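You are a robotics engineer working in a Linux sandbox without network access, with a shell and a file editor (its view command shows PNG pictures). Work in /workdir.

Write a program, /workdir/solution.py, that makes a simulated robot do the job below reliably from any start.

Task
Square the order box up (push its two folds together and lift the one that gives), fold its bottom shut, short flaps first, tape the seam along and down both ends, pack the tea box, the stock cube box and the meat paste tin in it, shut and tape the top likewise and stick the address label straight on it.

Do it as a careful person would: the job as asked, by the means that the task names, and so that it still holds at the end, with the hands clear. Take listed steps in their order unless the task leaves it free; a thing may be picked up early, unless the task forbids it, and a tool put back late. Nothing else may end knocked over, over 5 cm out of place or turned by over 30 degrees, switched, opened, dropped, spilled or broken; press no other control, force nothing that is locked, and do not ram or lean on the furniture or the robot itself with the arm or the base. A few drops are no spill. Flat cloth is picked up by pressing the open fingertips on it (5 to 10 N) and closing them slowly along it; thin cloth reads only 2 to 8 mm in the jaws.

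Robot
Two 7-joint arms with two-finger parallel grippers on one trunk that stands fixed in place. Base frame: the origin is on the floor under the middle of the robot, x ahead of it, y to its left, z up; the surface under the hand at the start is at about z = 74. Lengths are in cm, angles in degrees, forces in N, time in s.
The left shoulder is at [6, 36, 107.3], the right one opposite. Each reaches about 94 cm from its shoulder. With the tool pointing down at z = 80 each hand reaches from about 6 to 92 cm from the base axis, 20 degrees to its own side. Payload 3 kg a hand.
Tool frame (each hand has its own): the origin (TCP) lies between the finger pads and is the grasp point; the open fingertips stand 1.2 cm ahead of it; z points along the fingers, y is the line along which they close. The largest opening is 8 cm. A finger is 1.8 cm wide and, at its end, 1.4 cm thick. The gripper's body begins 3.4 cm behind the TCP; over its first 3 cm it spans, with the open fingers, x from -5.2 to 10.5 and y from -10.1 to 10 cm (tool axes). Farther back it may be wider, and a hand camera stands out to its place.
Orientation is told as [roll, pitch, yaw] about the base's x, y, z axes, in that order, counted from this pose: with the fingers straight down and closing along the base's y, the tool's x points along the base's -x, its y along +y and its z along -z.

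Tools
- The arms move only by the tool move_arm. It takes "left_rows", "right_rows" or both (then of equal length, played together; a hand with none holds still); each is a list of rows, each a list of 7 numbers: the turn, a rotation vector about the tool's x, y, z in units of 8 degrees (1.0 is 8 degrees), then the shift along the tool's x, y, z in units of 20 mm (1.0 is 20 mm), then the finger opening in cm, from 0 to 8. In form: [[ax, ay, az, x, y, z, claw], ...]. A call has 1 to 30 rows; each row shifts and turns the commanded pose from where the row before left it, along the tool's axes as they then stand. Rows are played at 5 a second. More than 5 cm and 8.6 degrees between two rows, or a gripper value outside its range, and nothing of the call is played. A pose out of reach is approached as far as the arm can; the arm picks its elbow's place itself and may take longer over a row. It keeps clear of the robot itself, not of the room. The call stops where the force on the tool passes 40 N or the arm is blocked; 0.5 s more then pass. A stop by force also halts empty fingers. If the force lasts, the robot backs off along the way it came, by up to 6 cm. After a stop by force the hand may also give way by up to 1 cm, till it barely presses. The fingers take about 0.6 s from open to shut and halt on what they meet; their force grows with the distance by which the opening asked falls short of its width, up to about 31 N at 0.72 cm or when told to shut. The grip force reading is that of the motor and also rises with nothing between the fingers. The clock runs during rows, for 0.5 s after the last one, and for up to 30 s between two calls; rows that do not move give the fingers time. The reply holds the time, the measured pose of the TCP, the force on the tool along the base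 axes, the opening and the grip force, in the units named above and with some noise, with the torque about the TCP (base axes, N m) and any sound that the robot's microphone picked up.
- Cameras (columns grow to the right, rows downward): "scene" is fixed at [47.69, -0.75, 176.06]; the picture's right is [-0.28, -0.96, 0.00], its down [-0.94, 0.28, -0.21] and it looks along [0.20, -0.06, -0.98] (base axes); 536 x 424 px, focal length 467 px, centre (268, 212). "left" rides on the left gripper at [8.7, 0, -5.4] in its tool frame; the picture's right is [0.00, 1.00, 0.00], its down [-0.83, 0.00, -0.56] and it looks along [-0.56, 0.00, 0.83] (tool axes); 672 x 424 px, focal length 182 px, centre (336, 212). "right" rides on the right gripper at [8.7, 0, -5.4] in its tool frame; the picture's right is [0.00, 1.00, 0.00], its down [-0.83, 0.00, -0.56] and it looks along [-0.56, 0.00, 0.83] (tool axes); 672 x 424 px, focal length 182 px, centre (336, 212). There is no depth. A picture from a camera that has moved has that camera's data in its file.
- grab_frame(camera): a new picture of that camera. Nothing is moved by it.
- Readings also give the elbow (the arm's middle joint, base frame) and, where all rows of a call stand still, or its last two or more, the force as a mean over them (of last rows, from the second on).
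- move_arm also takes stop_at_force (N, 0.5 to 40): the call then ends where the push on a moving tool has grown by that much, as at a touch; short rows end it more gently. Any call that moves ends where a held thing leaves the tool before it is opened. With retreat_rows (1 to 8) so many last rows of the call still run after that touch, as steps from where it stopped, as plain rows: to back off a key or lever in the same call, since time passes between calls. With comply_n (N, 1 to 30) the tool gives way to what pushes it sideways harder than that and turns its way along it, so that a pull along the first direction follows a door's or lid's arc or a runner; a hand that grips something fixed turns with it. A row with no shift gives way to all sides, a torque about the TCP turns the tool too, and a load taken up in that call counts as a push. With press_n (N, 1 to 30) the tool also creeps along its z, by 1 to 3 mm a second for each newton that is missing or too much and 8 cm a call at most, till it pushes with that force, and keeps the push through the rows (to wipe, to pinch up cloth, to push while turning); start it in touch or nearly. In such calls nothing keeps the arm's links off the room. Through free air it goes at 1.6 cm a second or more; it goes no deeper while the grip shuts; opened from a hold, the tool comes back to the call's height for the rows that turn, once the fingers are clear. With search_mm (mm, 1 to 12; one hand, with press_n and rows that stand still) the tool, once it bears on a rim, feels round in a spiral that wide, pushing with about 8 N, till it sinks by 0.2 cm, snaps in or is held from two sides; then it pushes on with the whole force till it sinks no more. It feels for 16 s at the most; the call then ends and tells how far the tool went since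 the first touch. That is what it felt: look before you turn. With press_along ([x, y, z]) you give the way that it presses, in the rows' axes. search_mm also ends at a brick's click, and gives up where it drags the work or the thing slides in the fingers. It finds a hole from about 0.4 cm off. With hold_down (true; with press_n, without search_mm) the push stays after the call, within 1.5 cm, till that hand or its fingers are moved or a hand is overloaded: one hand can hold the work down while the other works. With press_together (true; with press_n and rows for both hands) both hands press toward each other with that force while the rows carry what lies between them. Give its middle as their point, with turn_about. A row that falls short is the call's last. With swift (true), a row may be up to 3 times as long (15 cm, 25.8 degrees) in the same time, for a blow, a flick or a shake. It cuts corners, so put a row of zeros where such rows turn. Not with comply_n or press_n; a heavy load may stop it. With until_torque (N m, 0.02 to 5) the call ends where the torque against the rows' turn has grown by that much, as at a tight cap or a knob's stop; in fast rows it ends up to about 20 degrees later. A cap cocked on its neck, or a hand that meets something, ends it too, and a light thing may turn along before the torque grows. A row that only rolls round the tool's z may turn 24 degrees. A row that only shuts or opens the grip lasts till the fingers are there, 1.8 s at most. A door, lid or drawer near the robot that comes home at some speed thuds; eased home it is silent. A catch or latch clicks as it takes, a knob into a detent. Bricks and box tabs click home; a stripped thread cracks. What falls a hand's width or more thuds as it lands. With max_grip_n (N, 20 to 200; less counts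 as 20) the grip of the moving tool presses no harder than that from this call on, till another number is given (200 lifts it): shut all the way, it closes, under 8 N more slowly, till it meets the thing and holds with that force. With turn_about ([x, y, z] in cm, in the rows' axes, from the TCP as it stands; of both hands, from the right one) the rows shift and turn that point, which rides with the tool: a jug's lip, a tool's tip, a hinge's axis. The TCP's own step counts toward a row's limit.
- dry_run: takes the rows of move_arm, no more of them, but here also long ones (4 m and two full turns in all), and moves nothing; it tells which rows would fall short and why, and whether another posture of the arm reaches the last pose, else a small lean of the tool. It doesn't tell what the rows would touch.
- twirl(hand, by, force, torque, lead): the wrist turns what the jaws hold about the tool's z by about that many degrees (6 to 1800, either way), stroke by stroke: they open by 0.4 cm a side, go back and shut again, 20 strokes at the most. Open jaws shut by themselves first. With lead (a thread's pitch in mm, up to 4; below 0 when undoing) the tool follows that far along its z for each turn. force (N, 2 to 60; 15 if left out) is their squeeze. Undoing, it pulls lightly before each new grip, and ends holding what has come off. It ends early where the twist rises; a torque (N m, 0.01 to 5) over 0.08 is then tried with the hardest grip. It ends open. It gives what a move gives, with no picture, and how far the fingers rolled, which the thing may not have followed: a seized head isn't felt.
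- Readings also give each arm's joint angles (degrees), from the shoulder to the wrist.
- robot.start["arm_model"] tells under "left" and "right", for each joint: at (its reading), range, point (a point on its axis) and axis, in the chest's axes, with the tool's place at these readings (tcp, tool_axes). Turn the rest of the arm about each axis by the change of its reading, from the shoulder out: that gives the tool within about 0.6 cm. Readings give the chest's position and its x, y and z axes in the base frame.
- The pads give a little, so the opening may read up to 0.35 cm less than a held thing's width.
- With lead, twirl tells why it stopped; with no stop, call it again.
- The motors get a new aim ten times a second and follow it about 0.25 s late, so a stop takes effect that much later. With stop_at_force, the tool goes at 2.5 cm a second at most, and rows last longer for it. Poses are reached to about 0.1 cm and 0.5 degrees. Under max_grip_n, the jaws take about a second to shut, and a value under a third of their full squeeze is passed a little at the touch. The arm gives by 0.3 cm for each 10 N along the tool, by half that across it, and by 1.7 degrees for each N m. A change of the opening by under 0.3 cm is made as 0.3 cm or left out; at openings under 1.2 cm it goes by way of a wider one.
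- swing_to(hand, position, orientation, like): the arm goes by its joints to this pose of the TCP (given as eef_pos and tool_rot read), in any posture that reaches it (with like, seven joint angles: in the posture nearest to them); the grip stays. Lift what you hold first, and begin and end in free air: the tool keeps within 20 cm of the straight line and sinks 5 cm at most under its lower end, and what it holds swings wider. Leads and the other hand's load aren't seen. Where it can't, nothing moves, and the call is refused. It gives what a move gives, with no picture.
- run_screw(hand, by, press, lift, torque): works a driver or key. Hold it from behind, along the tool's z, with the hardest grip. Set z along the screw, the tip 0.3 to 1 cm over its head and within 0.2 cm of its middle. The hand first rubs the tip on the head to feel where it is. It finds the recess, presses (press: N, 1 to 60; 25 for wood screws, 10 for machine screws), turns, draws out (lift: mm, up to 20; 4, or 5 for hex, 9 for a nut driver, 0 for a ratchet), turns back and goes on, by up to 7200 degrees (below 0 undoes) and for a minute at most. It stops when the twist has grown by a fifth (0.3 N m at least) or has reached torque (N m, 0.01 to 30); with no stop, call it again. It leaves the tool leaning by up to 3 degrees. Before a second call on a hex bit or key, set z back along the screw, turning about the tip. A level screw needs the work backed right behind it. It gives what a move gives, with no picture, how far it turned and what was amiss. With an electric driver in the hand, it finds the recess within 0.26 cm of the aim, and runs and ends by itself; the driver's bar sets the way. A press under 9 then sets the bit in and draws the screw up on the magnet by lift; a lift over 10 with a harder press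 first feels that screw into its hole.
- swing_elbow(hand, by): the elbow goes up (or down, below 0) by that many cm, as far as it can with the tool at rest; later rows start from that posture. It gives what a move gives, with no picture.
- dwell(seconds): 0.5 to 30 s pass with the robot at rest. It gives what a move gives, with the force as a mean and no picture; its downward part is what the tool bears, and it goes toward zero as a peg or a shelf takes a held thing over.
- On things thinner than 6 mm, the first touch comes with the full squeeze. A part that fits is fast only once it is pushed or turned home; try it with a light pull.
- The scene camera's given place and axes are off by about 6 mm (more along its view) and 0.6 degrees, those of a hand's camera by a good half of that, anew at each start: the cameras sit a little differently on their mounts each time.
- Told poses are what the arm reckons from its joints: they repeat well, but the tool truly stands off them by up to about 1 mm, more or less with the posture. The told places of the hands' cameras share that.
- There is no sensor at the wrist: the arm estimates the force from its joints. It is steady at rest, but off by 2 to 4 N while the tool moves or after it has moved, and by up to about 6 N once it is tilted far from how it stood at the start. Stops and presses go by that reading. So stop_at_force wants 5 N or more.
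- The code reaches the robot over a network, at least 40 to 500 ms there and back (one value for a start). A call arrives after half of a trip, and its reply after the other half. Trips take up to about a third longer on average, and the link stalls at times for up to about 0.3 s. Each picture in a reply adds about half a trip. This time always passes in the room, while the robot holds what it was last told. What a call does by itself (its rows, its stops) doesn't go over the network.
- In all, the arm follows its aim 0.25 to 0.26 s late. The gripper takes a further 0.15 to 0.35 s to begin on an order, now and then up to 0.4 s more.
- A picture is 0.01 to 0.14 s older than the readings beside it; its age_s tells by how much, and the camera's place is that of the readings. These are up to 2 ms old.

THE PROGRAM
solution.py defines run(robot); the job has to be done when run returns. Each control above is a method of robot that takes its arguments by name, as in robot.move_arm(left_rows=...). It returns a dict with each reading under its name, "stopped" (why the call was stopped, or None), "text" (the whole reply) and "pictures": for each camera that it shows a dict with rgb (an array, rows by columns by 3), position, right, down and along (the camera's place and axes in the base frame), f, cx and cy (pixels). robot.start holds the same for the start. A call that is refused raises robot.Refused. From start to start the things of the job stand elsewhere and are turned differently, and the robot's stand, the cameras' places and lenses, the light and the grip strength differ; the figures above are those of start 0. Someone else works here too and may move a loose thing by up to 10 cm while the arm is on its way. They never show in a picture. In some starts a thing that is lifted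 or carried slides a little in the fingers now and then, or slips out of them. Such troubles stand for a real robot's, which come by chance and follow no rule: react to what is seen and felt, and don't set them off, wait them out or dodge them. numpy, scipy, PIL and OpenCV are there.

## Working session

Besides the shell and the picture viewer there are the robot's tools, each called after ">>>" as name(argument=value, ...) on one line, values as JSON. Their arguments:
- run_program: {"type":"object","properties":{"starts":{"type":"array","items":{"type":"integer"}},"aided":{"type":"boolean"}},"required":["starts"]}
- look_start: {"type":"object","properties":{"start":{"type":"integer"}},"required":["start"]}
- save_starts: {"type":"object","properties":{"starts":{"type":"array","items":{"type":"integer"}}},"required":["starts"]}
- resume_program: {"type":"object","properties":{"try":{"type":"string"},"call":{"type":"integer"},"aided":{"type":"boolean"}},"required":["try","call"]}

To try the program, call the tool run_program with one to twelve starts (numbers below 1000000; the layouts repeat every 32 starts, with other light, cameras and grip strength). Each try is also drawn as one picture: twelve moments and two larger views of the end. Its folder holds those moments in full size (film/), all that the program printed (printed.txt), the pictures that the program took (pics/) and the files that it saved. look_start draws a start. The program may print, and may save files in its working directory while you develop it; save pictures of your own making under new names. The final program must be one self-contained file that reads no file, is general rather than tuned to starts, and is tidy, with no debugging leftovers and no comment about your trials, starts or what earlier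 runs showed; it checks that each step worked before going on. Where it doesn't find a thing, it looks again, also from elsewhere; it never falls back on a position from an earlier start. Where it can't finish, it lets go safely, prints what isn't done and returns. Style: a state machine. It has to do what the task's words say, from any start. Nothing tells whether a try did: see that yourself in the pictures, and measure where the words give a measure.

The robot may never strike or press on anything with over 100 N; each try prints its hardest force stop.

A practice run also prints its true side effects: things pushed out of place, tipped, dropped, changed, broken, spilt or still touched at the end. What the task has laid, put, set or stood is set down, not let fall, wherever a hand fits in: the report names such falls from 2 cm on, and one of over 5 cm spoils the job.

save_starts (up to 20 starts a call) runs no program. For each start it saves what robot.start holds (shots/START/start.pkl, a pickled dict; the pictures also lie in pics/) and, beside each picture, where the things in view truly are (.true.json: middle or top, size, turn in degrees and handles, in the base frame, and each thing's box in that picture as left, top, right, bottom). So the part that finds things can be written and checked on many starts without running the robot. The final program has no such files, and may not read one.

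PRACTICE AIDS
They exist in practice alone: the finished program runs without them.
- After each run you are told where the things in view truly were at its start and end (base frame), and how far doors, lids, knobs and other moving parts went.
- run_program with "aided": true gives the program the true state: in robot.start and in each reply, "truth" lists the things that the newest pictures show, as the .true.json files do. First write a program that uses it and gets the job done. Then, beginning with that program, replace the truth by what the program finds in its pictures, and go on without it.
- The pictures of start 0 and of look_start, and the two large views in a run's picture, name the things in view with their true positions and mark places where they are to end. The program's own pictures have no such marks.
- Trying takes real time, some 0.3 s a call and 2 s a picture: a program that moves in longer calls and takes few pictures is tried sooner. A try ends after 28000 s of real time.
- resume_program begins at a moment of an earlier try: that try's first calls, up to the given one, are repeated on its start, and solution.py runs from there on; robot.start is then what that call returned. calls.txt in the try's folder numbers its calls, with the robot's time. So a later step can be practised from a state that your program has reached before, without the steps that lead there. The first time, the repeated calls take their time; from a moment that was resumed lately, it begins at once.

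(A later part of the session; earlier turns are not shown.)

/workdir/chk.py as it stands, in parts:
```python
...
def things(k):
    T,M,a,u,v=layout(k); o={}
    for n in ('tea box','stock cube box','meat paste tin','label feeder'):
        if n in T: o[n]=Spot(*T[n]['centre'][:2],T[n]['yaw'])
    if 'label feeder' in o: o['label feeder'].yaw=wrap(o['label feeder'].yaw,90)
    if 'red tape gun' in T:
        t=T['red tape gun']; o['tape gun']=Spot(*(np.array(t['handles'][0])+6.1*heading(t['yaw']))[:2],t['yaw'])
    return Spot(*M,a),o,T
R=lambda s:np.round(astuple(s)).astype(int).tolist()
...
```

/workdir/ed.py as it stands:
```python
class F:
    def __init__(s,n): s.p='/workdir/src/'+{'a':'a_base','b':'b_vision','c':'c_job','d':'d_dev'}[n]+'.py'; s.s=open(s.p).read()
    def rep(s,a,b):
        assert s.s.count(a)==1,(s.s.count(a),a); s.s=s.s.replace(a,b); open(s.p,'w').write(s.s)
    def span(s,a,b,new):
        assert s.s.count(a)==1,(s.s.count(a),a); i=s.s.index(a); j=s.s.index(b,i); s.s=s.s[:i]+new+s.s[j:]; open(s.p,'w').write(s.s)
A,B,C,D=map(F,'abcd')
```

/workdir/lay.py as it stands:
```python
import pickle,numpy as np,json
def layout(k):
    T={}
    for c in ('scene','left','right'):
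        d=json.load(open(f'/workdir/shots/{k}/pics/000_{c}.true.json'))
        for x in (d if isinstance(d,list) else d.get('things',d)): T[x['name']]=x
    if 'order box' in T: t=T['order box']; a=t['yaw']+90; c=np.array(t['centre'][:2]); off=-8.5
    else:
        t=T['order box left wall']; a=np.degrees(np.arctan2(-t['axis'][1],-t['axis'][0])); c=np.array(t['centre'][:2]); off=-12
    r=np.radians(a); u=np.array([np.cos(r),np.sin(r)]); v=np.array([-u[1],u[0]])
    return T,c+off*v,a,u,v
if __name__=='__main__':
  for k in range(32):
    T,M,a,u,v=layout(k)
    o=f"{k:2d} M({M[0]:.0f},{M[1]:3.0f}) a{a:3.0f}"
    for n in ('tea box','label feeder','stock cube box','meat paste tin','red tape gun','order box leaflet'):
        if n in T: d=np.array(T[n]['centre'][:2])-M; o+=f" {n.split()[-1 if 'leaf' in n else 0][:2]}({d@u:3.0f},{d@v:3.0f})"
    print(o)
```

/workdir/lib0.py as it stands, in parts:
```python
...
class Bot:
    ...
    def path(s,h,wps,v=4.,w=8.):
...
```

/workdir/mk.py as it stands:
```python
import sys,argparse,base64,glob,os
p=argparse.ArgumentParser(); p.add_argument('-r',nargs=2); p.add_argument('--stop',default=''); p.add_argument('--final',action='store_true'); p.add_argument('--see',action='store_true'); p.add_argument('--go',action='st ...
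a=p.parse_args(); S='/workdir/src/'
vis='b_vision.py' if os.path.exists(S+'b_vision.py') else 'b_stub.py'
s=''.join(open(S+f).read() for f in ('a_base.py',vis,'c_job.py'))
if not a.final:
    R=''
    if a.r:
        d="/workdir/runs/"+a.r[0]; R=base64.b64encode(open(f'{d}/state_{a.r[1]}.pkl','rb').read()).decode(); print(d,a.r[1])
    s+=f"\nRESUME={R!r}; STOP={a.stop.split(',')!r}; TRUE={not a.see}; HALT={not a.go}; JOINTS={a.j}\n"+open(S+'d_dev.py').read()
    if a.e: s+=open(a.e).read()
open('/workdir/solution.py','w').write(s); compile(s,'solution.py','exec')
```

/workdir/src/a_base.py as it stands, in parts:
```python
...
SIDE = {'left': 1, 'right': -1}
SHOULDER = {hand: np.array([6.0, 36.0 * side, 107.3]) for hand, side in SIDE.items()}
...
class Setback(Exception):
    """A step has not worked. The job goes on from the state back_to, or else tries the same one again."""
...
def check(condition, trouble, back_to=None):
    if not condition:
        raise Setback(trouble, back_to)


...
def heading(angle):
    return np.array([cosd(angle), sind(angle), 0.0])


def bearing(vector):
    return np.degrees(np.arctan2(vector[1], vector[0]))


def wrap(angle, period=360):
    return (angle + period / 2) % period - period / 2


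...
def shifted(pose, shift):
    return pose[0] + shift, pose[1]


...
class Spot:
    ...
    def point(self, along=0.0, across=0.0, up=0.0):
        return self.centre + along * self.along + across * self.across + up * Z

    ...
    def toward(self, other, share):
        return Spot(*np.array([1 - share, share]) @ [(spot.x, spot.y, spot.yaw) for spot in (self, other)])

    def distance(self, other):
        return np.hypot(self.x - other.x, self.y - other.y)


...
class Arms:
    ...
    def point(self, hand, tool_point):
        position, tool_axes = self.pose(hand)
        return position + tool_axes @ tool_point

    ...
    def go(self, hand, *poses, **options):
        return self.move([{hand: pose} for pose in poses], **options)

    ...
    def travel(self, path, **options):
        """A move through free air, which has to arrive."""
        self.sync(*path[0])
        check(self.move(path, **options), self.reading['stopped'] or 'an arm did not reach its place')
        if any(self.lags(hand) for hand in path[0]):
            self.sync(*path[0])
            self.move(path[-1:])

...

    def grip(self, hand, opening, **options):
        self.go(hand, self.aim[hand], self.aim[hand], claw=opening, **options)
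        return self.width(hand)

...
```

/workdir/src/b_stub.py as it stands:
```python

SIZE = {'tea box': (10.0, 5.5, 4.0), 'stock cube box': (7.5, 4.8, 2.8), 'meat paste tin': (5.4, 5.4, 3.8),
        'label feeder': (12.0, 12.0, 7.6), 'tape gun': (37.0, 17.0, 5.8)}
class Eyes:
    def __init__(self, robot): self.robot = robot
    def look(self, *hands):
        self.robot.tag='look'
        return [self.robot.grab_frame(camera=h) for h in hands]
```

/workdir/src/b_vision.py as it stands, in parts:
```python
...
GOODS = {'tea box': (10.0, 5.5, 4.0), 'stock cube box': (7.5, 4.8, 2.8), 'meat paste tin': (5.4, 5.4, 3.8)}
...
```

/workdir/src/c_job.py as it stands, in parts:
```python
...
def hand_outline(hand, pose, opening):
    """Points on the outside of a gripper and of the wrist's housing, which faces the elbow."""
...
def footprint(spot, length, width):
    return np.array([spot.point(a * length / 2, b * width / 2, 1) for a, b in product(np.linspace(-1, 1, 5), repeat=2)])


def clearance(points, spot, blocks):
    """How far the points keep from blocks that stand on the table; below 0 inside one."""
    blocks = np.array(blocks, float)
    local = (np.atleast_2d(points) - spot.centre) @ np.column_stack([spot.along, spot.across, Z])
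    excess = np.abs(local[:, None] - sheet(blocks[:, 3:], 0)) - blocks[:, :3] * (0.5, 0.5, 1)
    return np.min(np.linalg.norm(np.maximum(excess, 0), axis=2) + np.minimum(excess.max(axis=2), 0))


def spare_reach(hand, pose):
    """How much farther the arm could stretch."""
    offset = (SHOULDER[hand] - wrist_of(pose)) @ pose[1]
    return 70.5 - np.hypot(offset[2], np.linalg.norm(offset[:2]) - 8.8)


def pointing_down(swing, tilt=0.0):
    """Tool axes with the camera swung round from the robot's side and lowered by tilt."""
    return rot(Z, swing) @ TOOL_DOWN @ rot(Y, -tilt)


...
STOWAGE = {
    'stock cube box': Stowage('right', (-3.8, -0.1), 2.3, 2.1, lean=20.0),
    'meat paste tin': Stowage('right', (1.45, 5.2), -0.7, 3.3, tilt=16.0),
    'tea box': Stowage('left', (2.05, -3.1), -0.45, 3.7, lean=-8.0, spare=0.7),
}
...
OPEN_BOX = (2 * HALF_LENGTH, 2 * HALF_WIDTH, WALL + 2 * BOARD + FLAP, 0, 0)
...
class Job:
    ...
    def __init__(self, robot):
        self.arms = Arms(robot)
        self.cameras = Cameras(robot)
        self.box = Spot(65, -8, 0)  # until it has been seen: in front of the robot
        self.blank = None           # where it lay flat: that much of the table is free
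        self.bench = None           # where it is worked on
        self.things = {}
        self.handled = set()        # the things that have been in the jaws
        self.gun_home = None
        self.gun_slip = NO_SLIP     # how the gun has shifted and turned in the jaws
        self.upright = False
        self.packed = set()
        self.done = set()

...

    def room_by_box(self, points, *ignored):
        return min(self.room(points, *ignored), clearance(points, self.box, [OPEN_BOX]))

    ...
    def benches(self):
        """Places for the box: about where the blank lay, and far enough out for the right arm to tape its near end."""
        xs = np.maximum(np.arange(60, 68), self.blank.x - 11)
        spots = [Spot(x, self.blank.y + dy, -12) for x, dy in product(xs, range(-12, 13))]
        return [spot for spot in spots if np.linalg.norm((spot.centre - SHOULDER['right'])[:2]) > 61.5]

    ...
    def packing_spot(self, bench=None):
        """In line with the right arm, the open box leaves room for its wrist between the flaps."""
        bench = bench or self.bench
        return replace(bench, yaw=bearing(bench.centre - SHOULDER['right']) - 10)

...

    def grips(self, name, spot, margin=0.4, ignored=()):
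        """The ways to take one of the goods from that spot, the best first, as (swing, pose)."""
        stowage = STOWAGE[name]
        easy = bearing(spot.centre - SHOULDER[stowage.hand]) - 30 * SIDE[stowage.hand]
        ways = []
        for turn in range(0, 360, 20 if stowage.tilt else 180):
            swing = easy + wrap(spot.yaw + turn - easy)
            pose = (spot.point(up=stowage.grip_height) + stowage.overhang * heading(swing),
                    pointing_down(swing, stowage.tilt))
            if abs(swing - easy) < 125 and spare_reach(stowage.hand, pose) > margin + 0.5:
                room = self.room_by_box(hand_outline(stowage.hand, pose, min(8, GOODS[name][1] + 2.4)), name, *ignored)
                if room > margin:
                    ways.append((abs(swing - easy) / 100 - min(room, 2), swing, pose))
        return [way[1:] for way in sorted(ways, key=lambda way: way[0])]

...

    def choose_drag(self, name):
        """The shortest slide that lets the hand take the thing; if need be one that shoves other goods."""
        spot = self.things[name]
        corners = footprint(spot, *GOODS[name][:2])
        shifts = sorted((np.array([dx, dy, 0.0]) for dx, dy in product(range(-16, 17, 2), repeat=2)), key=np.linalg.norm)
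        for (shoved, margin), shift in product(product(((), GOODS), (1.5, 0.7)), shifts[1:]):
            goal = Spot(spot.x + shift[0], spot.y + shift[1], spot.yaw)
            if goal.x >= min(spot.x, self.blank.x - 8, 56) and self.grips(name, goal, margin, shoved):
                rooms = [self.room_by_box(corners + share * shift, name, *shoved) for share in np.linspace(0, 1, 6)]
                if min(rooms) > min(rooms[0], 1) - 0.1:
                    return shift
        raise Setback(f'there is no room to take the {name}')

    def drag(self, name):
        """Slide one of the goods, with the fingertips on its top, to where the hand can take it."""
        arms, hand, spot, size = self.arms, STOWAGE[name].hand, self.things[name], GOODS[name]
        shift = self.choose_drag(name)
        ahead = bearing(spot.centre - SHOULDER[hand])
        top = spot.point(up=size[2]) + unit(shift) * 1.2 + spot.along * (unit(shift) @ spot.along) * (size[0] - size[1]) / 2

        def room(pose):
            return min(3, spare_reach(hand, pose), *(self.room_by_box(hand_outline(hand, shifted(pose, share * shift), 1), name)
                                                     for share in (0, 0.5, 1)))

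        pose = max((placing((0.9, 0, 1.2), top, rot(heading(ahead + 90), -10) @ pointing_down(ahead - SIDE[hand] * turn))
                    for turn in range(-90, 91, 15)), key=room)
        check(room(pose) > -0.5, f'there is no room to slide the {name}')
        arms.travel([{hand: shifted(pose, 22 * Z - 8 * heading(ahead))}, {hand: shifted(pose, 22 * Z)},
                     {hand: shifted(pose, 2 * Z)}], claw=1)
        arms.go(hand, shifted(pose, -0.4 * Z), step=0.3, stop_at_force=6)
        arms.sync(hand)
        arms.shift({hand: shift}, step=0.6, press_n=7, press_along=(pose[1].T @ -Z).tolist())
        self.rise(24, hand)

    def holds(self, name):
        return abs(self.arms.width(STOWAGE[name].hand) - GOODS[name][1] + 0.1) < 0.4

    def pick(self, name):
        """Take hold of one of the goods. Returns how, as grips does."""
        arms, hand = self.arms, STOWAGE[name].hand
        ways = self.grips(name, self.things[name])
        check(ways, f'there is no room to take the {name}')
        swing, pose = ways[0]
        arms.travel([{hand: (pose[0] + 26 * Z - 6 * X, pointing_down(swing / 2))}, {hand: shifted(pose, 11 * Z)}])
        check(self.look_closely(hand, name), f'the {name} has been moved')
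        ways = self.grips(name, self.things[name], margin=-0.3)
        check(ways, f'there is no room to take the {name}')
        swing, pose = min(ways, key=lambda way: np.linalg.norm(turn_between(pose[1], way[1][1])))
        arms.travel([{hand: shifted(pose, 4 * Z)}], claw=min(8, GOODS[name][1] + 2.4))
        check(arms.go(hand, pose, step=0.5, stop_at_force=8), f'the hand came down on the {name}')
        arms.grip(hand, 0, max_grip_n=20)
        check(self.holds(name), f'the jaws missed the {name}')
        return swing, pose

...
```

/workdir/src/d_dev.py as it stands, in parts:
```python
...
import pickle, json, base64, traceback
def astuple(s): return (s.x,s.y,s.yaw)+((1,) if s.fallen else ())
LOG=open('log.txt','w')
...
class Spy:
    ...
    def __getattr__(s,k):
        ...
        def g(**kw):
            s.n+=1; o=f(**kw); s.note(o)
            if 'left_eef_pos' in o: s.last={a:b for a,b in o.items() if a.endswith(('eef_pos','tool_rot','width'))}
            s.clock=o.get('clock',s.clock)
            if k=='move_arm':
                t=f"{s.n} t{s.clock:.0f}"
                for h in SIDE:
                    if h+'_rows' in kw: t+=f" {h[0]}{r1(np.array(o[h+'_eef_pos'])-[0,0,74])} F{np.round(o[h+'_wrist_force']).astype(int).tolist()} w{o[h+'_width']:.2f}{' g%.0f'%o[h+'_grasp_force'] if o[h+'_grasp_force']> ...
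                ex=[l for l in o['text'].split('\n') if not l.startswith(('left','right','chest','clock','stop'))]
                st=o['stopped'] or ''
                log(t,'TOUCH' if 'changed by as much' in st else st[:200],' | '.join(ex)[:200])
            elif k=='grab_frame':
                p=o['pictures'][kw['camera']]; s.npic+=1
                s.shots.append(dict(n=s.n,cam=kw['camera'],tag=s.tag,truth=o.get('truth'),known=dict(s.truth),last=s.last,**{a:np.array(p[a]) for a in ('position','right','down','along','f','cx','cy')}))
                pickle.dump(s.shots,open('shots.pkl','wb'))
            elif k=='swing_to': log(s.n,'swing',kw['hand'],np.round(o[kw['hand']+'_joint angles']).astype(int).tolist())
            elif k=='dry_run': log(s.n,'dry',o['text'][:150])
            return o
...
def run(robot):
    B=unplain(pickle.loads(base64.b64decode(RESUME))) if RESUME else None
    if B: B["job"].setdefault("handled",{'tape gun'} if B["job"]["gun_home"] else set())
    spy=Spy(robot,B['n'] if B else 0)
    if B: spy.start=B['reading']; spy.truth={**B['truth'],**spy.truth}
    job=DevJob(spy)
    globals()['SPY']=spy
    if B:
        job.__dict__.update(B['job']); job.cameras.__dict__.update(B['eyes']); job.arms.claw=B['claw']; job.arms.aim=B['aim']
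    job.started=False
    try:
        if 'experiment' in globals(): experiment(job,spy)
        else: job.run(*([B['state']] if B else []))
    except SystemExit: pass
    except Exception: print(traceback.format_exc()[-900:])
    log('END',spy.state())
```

```bash
cd /workdir; sed -n '228,262p' runs/067_start16/log.txt | cut -c1-250; cat chk2.py; cat kin.py | head -60
```

```text
== pack call 236 t449
237 t453 l[49.0,12.4,38.9] F[2,-1,0] w7.99 r[49.1,-31.5,38.9] F[1,1,1] w7.99  
   things tea[1.0,0.57]err[0.0,0.2,-0.1] stock[0.82,0.98]err[-0.0,0.0,1.0] meat[0.85,1.0]err[-0.0,0.1,0.0] tape[0.98,0.98]err[0.1,0.2,0.0] label[0.96,0.29]err[-0.2,0.2,89.3]
   BOX p62 open -> open[63.2,-9.5,13.7] [0.93,0.93] err[0.2,-0.0,0.1] bbf90 fbf90 lbf90 lw88 rbf92 ([65.4, -17.9, 79.2], -166.0, 90)
240 t456 l[49.1,12.5,39.0] F[1,-1,-1] w7.99 r[49.0,-31.5,39.0] F[-2,0,1] w7.99  
   THING p64 stock cube box [50.1,-26.9,1.2] [0.75,0.95] err[-0.1,-0.0,1.2] ([50.0, -26.9, 75.4], -180.0, 0)
243 t462 r[52.2,-26.2,6.1] F[0,-1,2] w1.00  
244 t464 r[52.2,-26.3,4.3] F[-1,-1,1] w1.00 TOUCH 
245 t470 r[68.1,-30.3,4.3] F[-4,1,7] w1.03  
246 t472 r[68.1,-30.4,23.8] F[0,0,0] w1.00  
== pack call 246 t472
247 t475 l[49.0,12.5,39.0] F[0,-2,-1] w7.99 r[49.0,-31.5,39.0] F[0,0,0] w7.99  
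   things tea[1.0,0.57]err[-0.0,0.2,-0.2] stock[0.15,0.46]- meat[1.0,1.0]err[-0.1,0.2,0.0] tape[0.98,0.98]err[0.1,0.2,0.0] label[0.98,0.27]err[-0.2,0.2,89.2]
   BOX p66 open -> open[63.2,-9.5,13.6] [0.92,0.9] err[0.2,0.0,0.1] bbf90 fbf90 lbf90 lw88 rbf92 ([65.4, -17.9, 79.2], -166.0, 90)
250 t478 l[49.0,12.5,39.0] F[0,-1,0] w7.99 r[49.1,-31.5,38.9] F[0,1,0] w7.99  
   THING p68 stock cube box [65.6,-30.9,180.0] [0.13,0.98] err[0.0,-0.0,0.0] ([65.6, -30.9, 75.4], -180.0, 0)
253 t481 r[67.8,-30.9,13.1] F[0,-2,0] w7.99  
   THING p70 stock cube box [65.8,-31.0,0.2] [0.95] err[-0.2,0.1,0.2] ([65.6, -30.9, 75.4], -180.0, 0)
255 t483 r[68.1,-30.9,6.1] F[-1,0,1] w7.21  
256 t485 r[68.7,-30.7,3.3] F[0,-1,2] w7.21 q[40,49,-36,106,45,40,-23] stopped in row 8 (right hand): the arm was blocked (forearm on something outside); the commanded pose is now the measured one the right forearm leant on something, up to 45 N | har
SETBACK the hand came down on the stock cube box
257 t486 l[49.0,12.5,39.0] F[0,-2,0] w7.99  the right forearm leant on something, up to 12 N | hardest press of base, trunk or arm so far: 44 N
258 t487 r[68.6,-30.7,3.3] F[0,-1,1] w7.99  the right forearm leant on something, up to 8 N | hardest press of base, trunk or arm so far: 44 N
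259 t489 l[49.0,12.5,39.0] F[-1,0,-1] w7.99 r[68.6,-30.7,25.5] F[-1,-1,0] w7.99  the right forearm leant on something, up to 6 N | hardest press of base, trunk or arm so far: 44 N
== pack call 259 t489
260 t491 l[49.0,12.6,39.0] F[0,1,-1] w7.99 r[48.9,-31.5,39.1] F[0,1,2] w7.99  hardest press of base, trunk or arm so far: 44 N
   things tea[1.0,0.58]err[0.0,0.2,-0.2] stock[0.2,1.0]err[-0.2,0.0,0.7] meat[0.85,1.0]err[-0.0,0.2,-0.0] tape[0.98,0.98]err[0.1,0.1,0.1] label[0.96,0.36]err[-0.2,0.3,89.2]
   BOX p71 open -> open[63.6,-9.5,13.4] [0.94,0.91] err[0.2,-0.0,-0.1] bbf90 fbf90 lbf90 lw88 rbf91 ([65.7, -17.9, 79.2], -167.0, 90)
263 t493 l[49.0,12.4,39.0] F[1,0,0] w7.99 r[49.0,-31.5,38.9] F[-1,1,1] w7.99  hardest press of base, trunk or arm so far: 44 N
   THING p73 stock cube box [65.8,-30.9,0.5] [0.2,1.0] err[-0.2,-0.0,0.5] ([65.6, -30.9, 75.4], -180.0, 0)
266 t497 r[68.2,-30.8,13.2] F[0,0,1] w7.99  hardest press of base, trunk or arm so far: 44 N
   THING p75 stock cube box [65.8,-31.0,0.1] [0.95] err[-0.2,0.1,0.1] ([65.6, -30.9, 75.4], -180.0, 0)
268 t498 r[68.1,-30.9,6.1] F[0,-1,2] w7.21  hardest press of base, trunk or arm so far: 44 N
269 t501 r[68.6,-30.8,3.3] F[-1,1,1] w7.21 q[40,48,-37,106,45,39,-23] stopped in row 8 (right hand): the arm was blocked (forearm on something outside); the commanded pose is now the measured one the right forearm leant on something, up to 45 N | har
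SETBACK the hand came down on the stock cube box
from chk import *
for k in range(32):
    b,th,T=things(k); j=Job.__new__(Job); j.things=th; j.upright=False; j.blank=b
    rest=j.choose_rest(b)
    cr=j.room(hand_outline('left',(b.point(0,22.5,1.5),axes(-Z,b.across)),4),*GOODS) if 'label feeder' in th else 9
    f=lambda lean,ac: spare_reach('left',placing((-0.9,0,1.2),b.point(0,ac,0.35),rot(b.along,-lean)@axes(-Z,b.across)))
    r=spare_reach('right',(b.point(0,-22,1.5),axes(-Z,-b.across)))
    r2=spare_reach('left',(rest.point(0,14,15),rot(rest.along,-36)@axes(-Z,rest.across)))
    # how far can the blank be pulled toward the robot
    pull=0
    for d in range(1,16):
        fp=np.array([b.point(a-d,c,.5) for a in np.linspace(-13.6,13.6,9) for c in np.linspace(-20.5,20.5,13)])
        if j.room(fp)<0.3: break
        pull=d
    print(k,R(b),f'cr{cr:.1f} reach L{f(-22 if cr<1.5 else 0,18.5):.1f} L0 {f(0,20.5):.1f} R{r:.0f} pull{pull}',{n[:3]:R(s)[:2] for n,s in th.items()} if f(-22 if cr<1.5 else 0,18.5)<4 else '')
import pickle,numpy as np
from scipy.spatial.transform import Rotation as Rot
from scipy.optimize import least_squares
exec(open('/workdir/lib1.py').read())
S=pickle.load(open('/workdir/shots/2/start.pkl','rb'))
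class Arm:
    def __init__(s,h):
        m=S['arm_model'][h]; s.at=np.array(m['at']); s.lo,s.hi=np.array(m['range']).T; s.pt=np.array(m['point'])+[0,0,107.3]; s.ax=np.array(m['axis']); s.ax/=np.linalg.norm(s.ax,axis=1)[:,None]
        s.tcp=np.array(m['tcp'])+[0,0,107.3]; s.R=R0.copy(); s.h=h
    def fk(s,q,jac=False):
        R=np.eye(3); t=np.zeros(3); P=[]; A=[]
        for i in range(7):
            P.append(R@s.pt[i]+t); A.append(R@s.ax[i])
            Q=Rot.from_rotvec(s.ax[i]*np.radians(q[i]-s.at[i])).as_matrix()
            t=t+R@(s.pt[i]-Q@s.pt[i]); R=R@Q
        p=R@s.tcp+t; P=np.array(P); A=np.array(A)
        if jac: return p,R@s.R,np.vstack([np.cross(A,p-P).T,20*A.T]),P
        return p,R@s.R
    def ik(s,pose,q,n=60,null=.15):
        q=np.array(q,float); mid=(s.lo+s.hi)/2; half=(s.hi-s.lo)/2
        for i in range(n):
            p,R,J,P=s.fk(q,True); e=np.r_[pose[0]-p,20*Rot.from_matrix(pose[1]@R.T).as_rotvec()]
            Ji=J.T@np.linalg.inv(J@J.T+.5*np.eye(6)); x=(q-mid)/half
            d=Ji@e+(np.eye(7)-Ji@J)@(-null*x**5)*(i<n-8)
            d*=min(1,.25/np.abs(d).max()); q=np.clip(q+np.degrees(d),s.lo,s.hi)
        return q,np.linalg.norm(e)
    def margin(s,q): return np.minimum(q-s.lo,s.hi-q).min()
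ARM={h:Arm(h) for h in HANDS}
def track(h,poses,q):
    out=[]
    for P in poses:
        q,e=ARM[h].ik(P,q,30); out.append((q.round().astype(int).tolist(),round(e,1)))
    return out
if __name__=='__main__':
    print(ARM['right'].fk([-20, 59, 13, 24, 11, 123, 5])[0])
    for Mx,My,yaw in ((67,-6,0),(67,-6,-15),(62,-6,0),(67,-14,-10),(72,-10,-20)):
        M=np.array([Mx,My,74.]); e=head(yaw); l=np.cross(Z,e); print(Mx,My,yaw)
        G=lambda x,z,t: at(M+x*e+z*Z,rot(l,-t)@frame(l,x=Z),[-19.2,-3.3,0])
        path=[G(15,22,0),G(13.6,12.5,0),G(12,20,0),G(0,20,0),G(-12,20,0),G(-13.6,18,30),G(-13.6,15,60),G(-13.6,12,70),G(-13.6,12,35)]
        for r in track('right',path,[-12,44,9,94,83,89,42])[1::2]: print('   ',r)
```

```bash
cd /workdir; cat chk.py; python chk.py | cut -c1-200
```

```text
import time
for f in ('a_base','b_vision','c_job'): exec(open(f'src/{f}.py').read())
from lay import layout
def things(k):
    T,M,a,u,v=layout(k); o={}
    for n in ('tea box','stock cube box','meat paste tin','label feeder'):
        if n in T: o[n]=Spot(*T[n]['centre'][:2],T[n]['yaw'])
    if 'label feeder' in o: o['label feeder'].yaw=wrap(o['label feeder'].yaw,90)
    if 'red tape gun' in T:
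        t=T['red tape gun']; o['tape gun']=Spot(*(np.array(t['handles'][0])+6.1*heading(t['yaw']))[:2],t['yaw'])
    return Spot(*M,a),o,T
R=lambda s:np.round(astuple(s)).astype(int).tolist()
if __name__=='__main__':
  for k in range(32):
    b,th,T=things(k); j=Job.__new__(Job); j.things=th; j.upright=False; j.blank=b; t0=time.time()
    rest=j.choose_rest(b); j.box=rest.moved(0,-6.5); j.bench=j.choose_bench()
    P=j.tube_clamp(j.box).but(height=10.7).poses(2,5)
    cr=j.room(hand_outline('left',(b.point(0,22.5,1.5),axes(-Z,b.across)),4),*GOODS) if 'label feeder' in th else 9
    o=f"{k} {R(b)} sh{rest.distance(b):.0f} t{rest.yaw-b.yaw:.0f} cr{cr:.1f} reach{min(spare_reach(h,P[h]) for h in SIDE):.0f} room{min(j.room(hand_outline(h,P[h],4.5)) for h in SIDE):.1f} bench{R(j.bench)[:2]} {j.room(j.bench.centre):.0f}"
    j.upright=True; j.box=j.packing_spot()
    for n in STOWAGE:
        if n not in th: o+=' ?'; continue
        if j.grips(n,th[n]): o+=' ok'
        else:
            try: o+=f" {n[:4]}{j.choose_drag(n)[:2].astype(int).tolist()}"
            except Setback: o+=f" {n[:4]}NONE{R(th[n])}"
        if len(th)>1: del th[n]
    print(o,f'{time.time()-t0:.0f}s')Traceback (most recent call last):
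  File "/workdir/chk.py", line 19, in <module>
    o=f"{k} {R(b)} sh{rest.distance(b):.0f} t{rest.yaw-b.yaw:.0f} cr{cr:.1f} reach{min(spare_reach(h,P[h]) for h in SIDE):.0f} room{min(j.room(hand_outline(h,P[h],4.5)) for h in SIDE):.1f} bench{R(j.bench)[:2]} {j.room(j.bench.centre):.0f}"
             ~^^^
  File "/workdir/chk.py", line 12, in <lambda>
    R=lambda s:np.round(astuple(s)).astype(int).tolist()
                        ^^^^^^^
NameError: name 'astuple' is not defined. Did you mean: 'tuple'?
```

```bash
cd /workdir; cat > /tmp/e1.py <<'E'
import sys; sys.path.insert(0,'/workdir')
from ed import *
A.rep('''    def grip(self, hand, opening''','''    def raise_elbow(self, hand):
        """Stand the forearm up over the wrist, where it keeps off what is beside the hand."""
        self.reading = self.robot.swing_elbow(hand=hand, by=20)

    def grip(self, hand, opening''')
D.rep("elif k=='swing_to':","elif k in('swing_to','swing_elbow'):")
C.rep('''    def room_by_box(self, points, *ignored):
        return min(self.room(points, *ignored), clearance(points, self.box, [OPEN_BOX]))''','''    def room_by_box(self, points, *ignored, box=None):
        return min(self.room(points, *ignored), clearance(points, box or self.box, [OPEN_BOX]) - 1)''')
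C.rep('''        self.handled = set() ''','''        self.bumps = Counter()      # how often a hand has met something on its way to each
        self.handled = set() ''')
C.span("    def grips(self","    def choose_drag",'''    def grips(self, name, spot, margin=0.4, ignored=(), box=None):
        """The ways to take one of the goods from that spot, the best first, as (swing, pose)."""
        stowage = STOWAGE[name]
        easy = bearing(spot.centre - SHOULDER[stowage.hand]) - 30 * SIDE[stowage.hand]
        ways = []
        for turn in range(0, 360, 20 if stowage.tilt else 180):
            swing = easy + wrap(spot.yaw + turn - easy)
            pose = (spot.point(up=stowage.grip_height) + stowage.overhang * heading(swing),
                    pointing_down(swing, stowage.tilt))
            if abs(swing - easy) < 125 and spare_reach(stowage.hand, pose) > margin + 0.5:
                outline = hand_outline(stowage.hand, pose, min(8, GOODS[name][1] + 2.4))
                room = self.room_by_box(outline, name, *ignored, box=box) - min(self.bumps[name] // 2, 2)
                if room > margin:
                    ways.append((abs(swing - easy) / 100 - min(room, 2), swing, pose))
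        return [way[1:] for way in sorted(ways, key=lambda way: way[0])]

    def make_room(self, name):
        """The hand cannot take the thing where it is. Move the box if that helps, else the thing."""
        def helps(bench):
            box = self.packing_spot(bench)
            return (bench.distance(self.bench) > 3.5 and self.grips(name, self.things[name], margin=1.2, box=box)
                    and all(self.room(footprint(self.box.toward(box, share), *OPEN_BOX[:2])) > 1 for share in (0.5, 1)))

        bench = min(filter(helps, self.benches()), key=self.bench.distance, default=None)
        if bench:
            self.bench = bench
        else:
            self.drag(name)

''')
C.rep('''        arms.travel([{hand: shifted(pose, 22 * Z - 8 * heading(ahead))}, {hand: shifted(pose, 22 * Z)},
                     {hand: shifted(pose, 2 * Z)}], claw=1)
''','''        arms.travel([{hand: shifted(pose, 22 * Z - 8 * heading(ahead))}, {hand: shifted(pose, 22 * Z)}], claw=1)
        arms.raise_elbow(hand)
        arms.travel([{hand: shifted(pose, 2 * Z)}], step=3)
''')
C.rep('''        arms.travel([{hand: (pose[0] + 26 * Z - 6 * X, pointing_down(swing / 2))}, {hand: shifted(pose, 11 * Z)}])
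''','''        arms.travel([{hand: (pose[0] + 26 * Z - 6 * X, pointing_down(swing / 2))}, {hand: shifted(pose, 20 * Z)}])
        arms.raise_elbow(hand)
        arms.travel([{hand: shifted(pose, 11 * Z)}])
''')
C.rep('''        check(arms.go(hand, pose, step=0.5, stop_at_force=8), f'the hand came down on the {name}')
        arms.grip(hand, 0, max_grip_n=20)
        check(self.holds(name), f'the jaws missed the {name}')
''','''        if not arms.go(hand, pose, step=0.5, stop_at_force=8):
            self.bumps[name] += 1
            raise Setback(f'the hand met something on its way to the {name}')
        arms.grip(hand, 0, max_grip_n=20)
        self.handled.add(name)
        check(self.holds(name), f'the jaws missed the {name}')
''')
D.rep('''    if B: B["job"].setdefault("handled"''','''    if B: B["job"]["bumps"]=Counter(B["job"].get("bumps",{}))
    if B: B["job"].setdefault("handled"''')
E
python /tmp/e1.py; python - <<'E'
s=open('/workdir/chk.py').read()
s=s.replace("astuple(s)","(s.x,s.y,s.yaw)").replace("j.blank=b;","j.blank=b; j.bumps=Counter();")
s=s.replace('''            try: o+=f" {n[:4]}{j.choose_drag(n)[:2].astype(int).tolist()}"
''','''            def drag(n):
                global o; o+=f" {n[:4]}{j.choose_drag(n)[:2].astype(int).tolist()}"
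            j.drag=drag
            try:
                b0=j.bench; j.make_room(n)
                if j.bench is not b0: o+=f" {n[:4]}B{R(j.bench)[:2]}"; j.box=j.packing_spot()
''')
open('/workdir/chk.py','w').write(s)
E
python chk.py | cut -c1-200
```

```text
0 [66, -11, -7] sh0 t0 cr3.8 reach14 room1.7 bench[62, -10] 22 ok ok ok 0s
1 [73, -5, -3] sh0 t0 cr2.2 reach10 room1.6 bench[62, -5] 21 ok ok tea [4, -4] 0s
2 [68, -4, 12] sh0 t-4 cr3.4 reach10 room3.0 bench[62, -6] 21 ok ok ok 0s
3 [60, -14, 6] sh6 t0 cr8.6 reach18 room2.0 bench[62, -10] 25 ok ok ok 0s
4 [62, -17, 13] sh2 t-4 cr3.7 reach11 room2.1 bench[62, -10] 19 ok ok ok 0s
5 [72, -5, 9] sh0 t-4 cr-1.5 reach8 room0.3 bench[62, -8] 22 stoc[-4, 2] ok ok 0s
6 [63, 1, -4] sh0 t4 cr3.4 reach21 room3.0 bench[62, 2] 22 ok ok ok 0s
7 [71, -17, 7] sh0 t-8 cr9.0 reach9 room2.7 bench[62, -10] 18 ok ok tea B[64, -14] 0s
8 [74, -19, 0] sh6 t0 cr0.1 reach8 room0.8 bench[64, -15] 21 stoc[-4, 0] ok ok 0s
9 [69, -2, 3] sh2 t-8 cr3.1 reach14 room1.3 bench[62, -3] 21 ok ok ok 0s
10 [64, -9, 0] sh0 t-8 cr0.1 reach16 room1.7 bench[62, -8] 25 stoc[0, 6] ok tea [-2, -4] 0s
11 [63, -12, -1] sh2 t-4 cr2.7 reach17 room1.8 bench[62, -8] 25 ok ok ok 0s
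12 [57, -21, 5] sh0 t0 cr5.3 reach15 room2.7 bench[63, -13] 21 ok ok tea [-2, 0] 0s
13 [68, 1, 0] sh0 t8 cr0.1 reach10 room1.3 bench[62, -3] 22 ok ok ok 0s
14 [66, 5, -2] sh0 t0 cr0.3 reach19 room2.6 bench[62, 2] 22 ok ok tea [-2, -2] 0s
15 [74, -4, 0] sh2 t0 cr0.1 reach11 room2.0 bench[62, -8] 22 stoc[-4, 0] ok tea [-10, -6] 0s
16 [73, -22, 15] sh6 t-16 cr5.7 reach9 room1.4 bench[63, -10] 18 stoc[12, -6] ok ok 0s
17 [61, -22, -4] sh2 t0 cr7.1 reach15 room3.5 bench[63, -12] 21 ok ok ok 0s
18 [68, -11, 5] sh0 t0 cr12.4 reach10 room2.8 bench[62, -8] 22 ok ok ok 0s
19 [74, -9, 0] sh0 t0 cr0.1 reach9 room1.2 bench[62, -8] 24 ok ok ok 0s
20 [68, -20, 10] sh0 t-8 cr7.3 reach9 room1.8 bench[63, -12] 19 ok ok ok 0s
21 [68, -4, 0] sh0 t0 cr0.1 reach15 room2.0 bench[62, -5] 22 ok ok ok 0s
22 [66, -9, 6] sh0 t0 cr1.3 reach12 room1.8 bench[62, -8] 26 stoc[0, 4] ok tea [0, -2] 0s
23 [67, -20, 7] sh6 t0 cr-1.6 reach9 room1.2 bench[65, -19] 23 ok ok ok 0s
24 [62, -3, 12] sh0 t0 cr3.7 reach12 room1.8 bench[62, -5] 21 ok ok ok 0s
25 [64, -14, 0] sh4 t0 cr0.1 reach18 room1.1 bench[64, -14] 21 stoc[0, 4] ok tea [-4, -2] 0s
26 [64, -4, 0] sh0 t0 cr0.1 reach20 room1.8 bench[62, -5] 21 ok ok ok 0s
27 [66, -10, 18] sh0 t-12 cr8.3 reach11 room2.0 bench[62, -8] 25 ok ok ok 0s
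28 [68, -12, -11] sh0 t0 cr-1.0 reach10 room1.6 bench[62, -8] 26 ok ok ok 0s
29 [72, -11, 0] sh0 t-4 cr-1.6 reach10 room0.1 bench[62, -10] 22 ok ok tea [-2, 6] 0s
30 [60, -9, -14] sh0 t0 cr1.5 reach16 room2.0 bench[62, -8] 25 ok ok ok 0s
31 [64, 2, 6] sh0 t0 cr-1.1 reach16 room2.3 bench[62, -8] 21 ok ok ok 0s
```

```bash
cd /workdir; python mk.py --go --see
```

```text
(no output)
```

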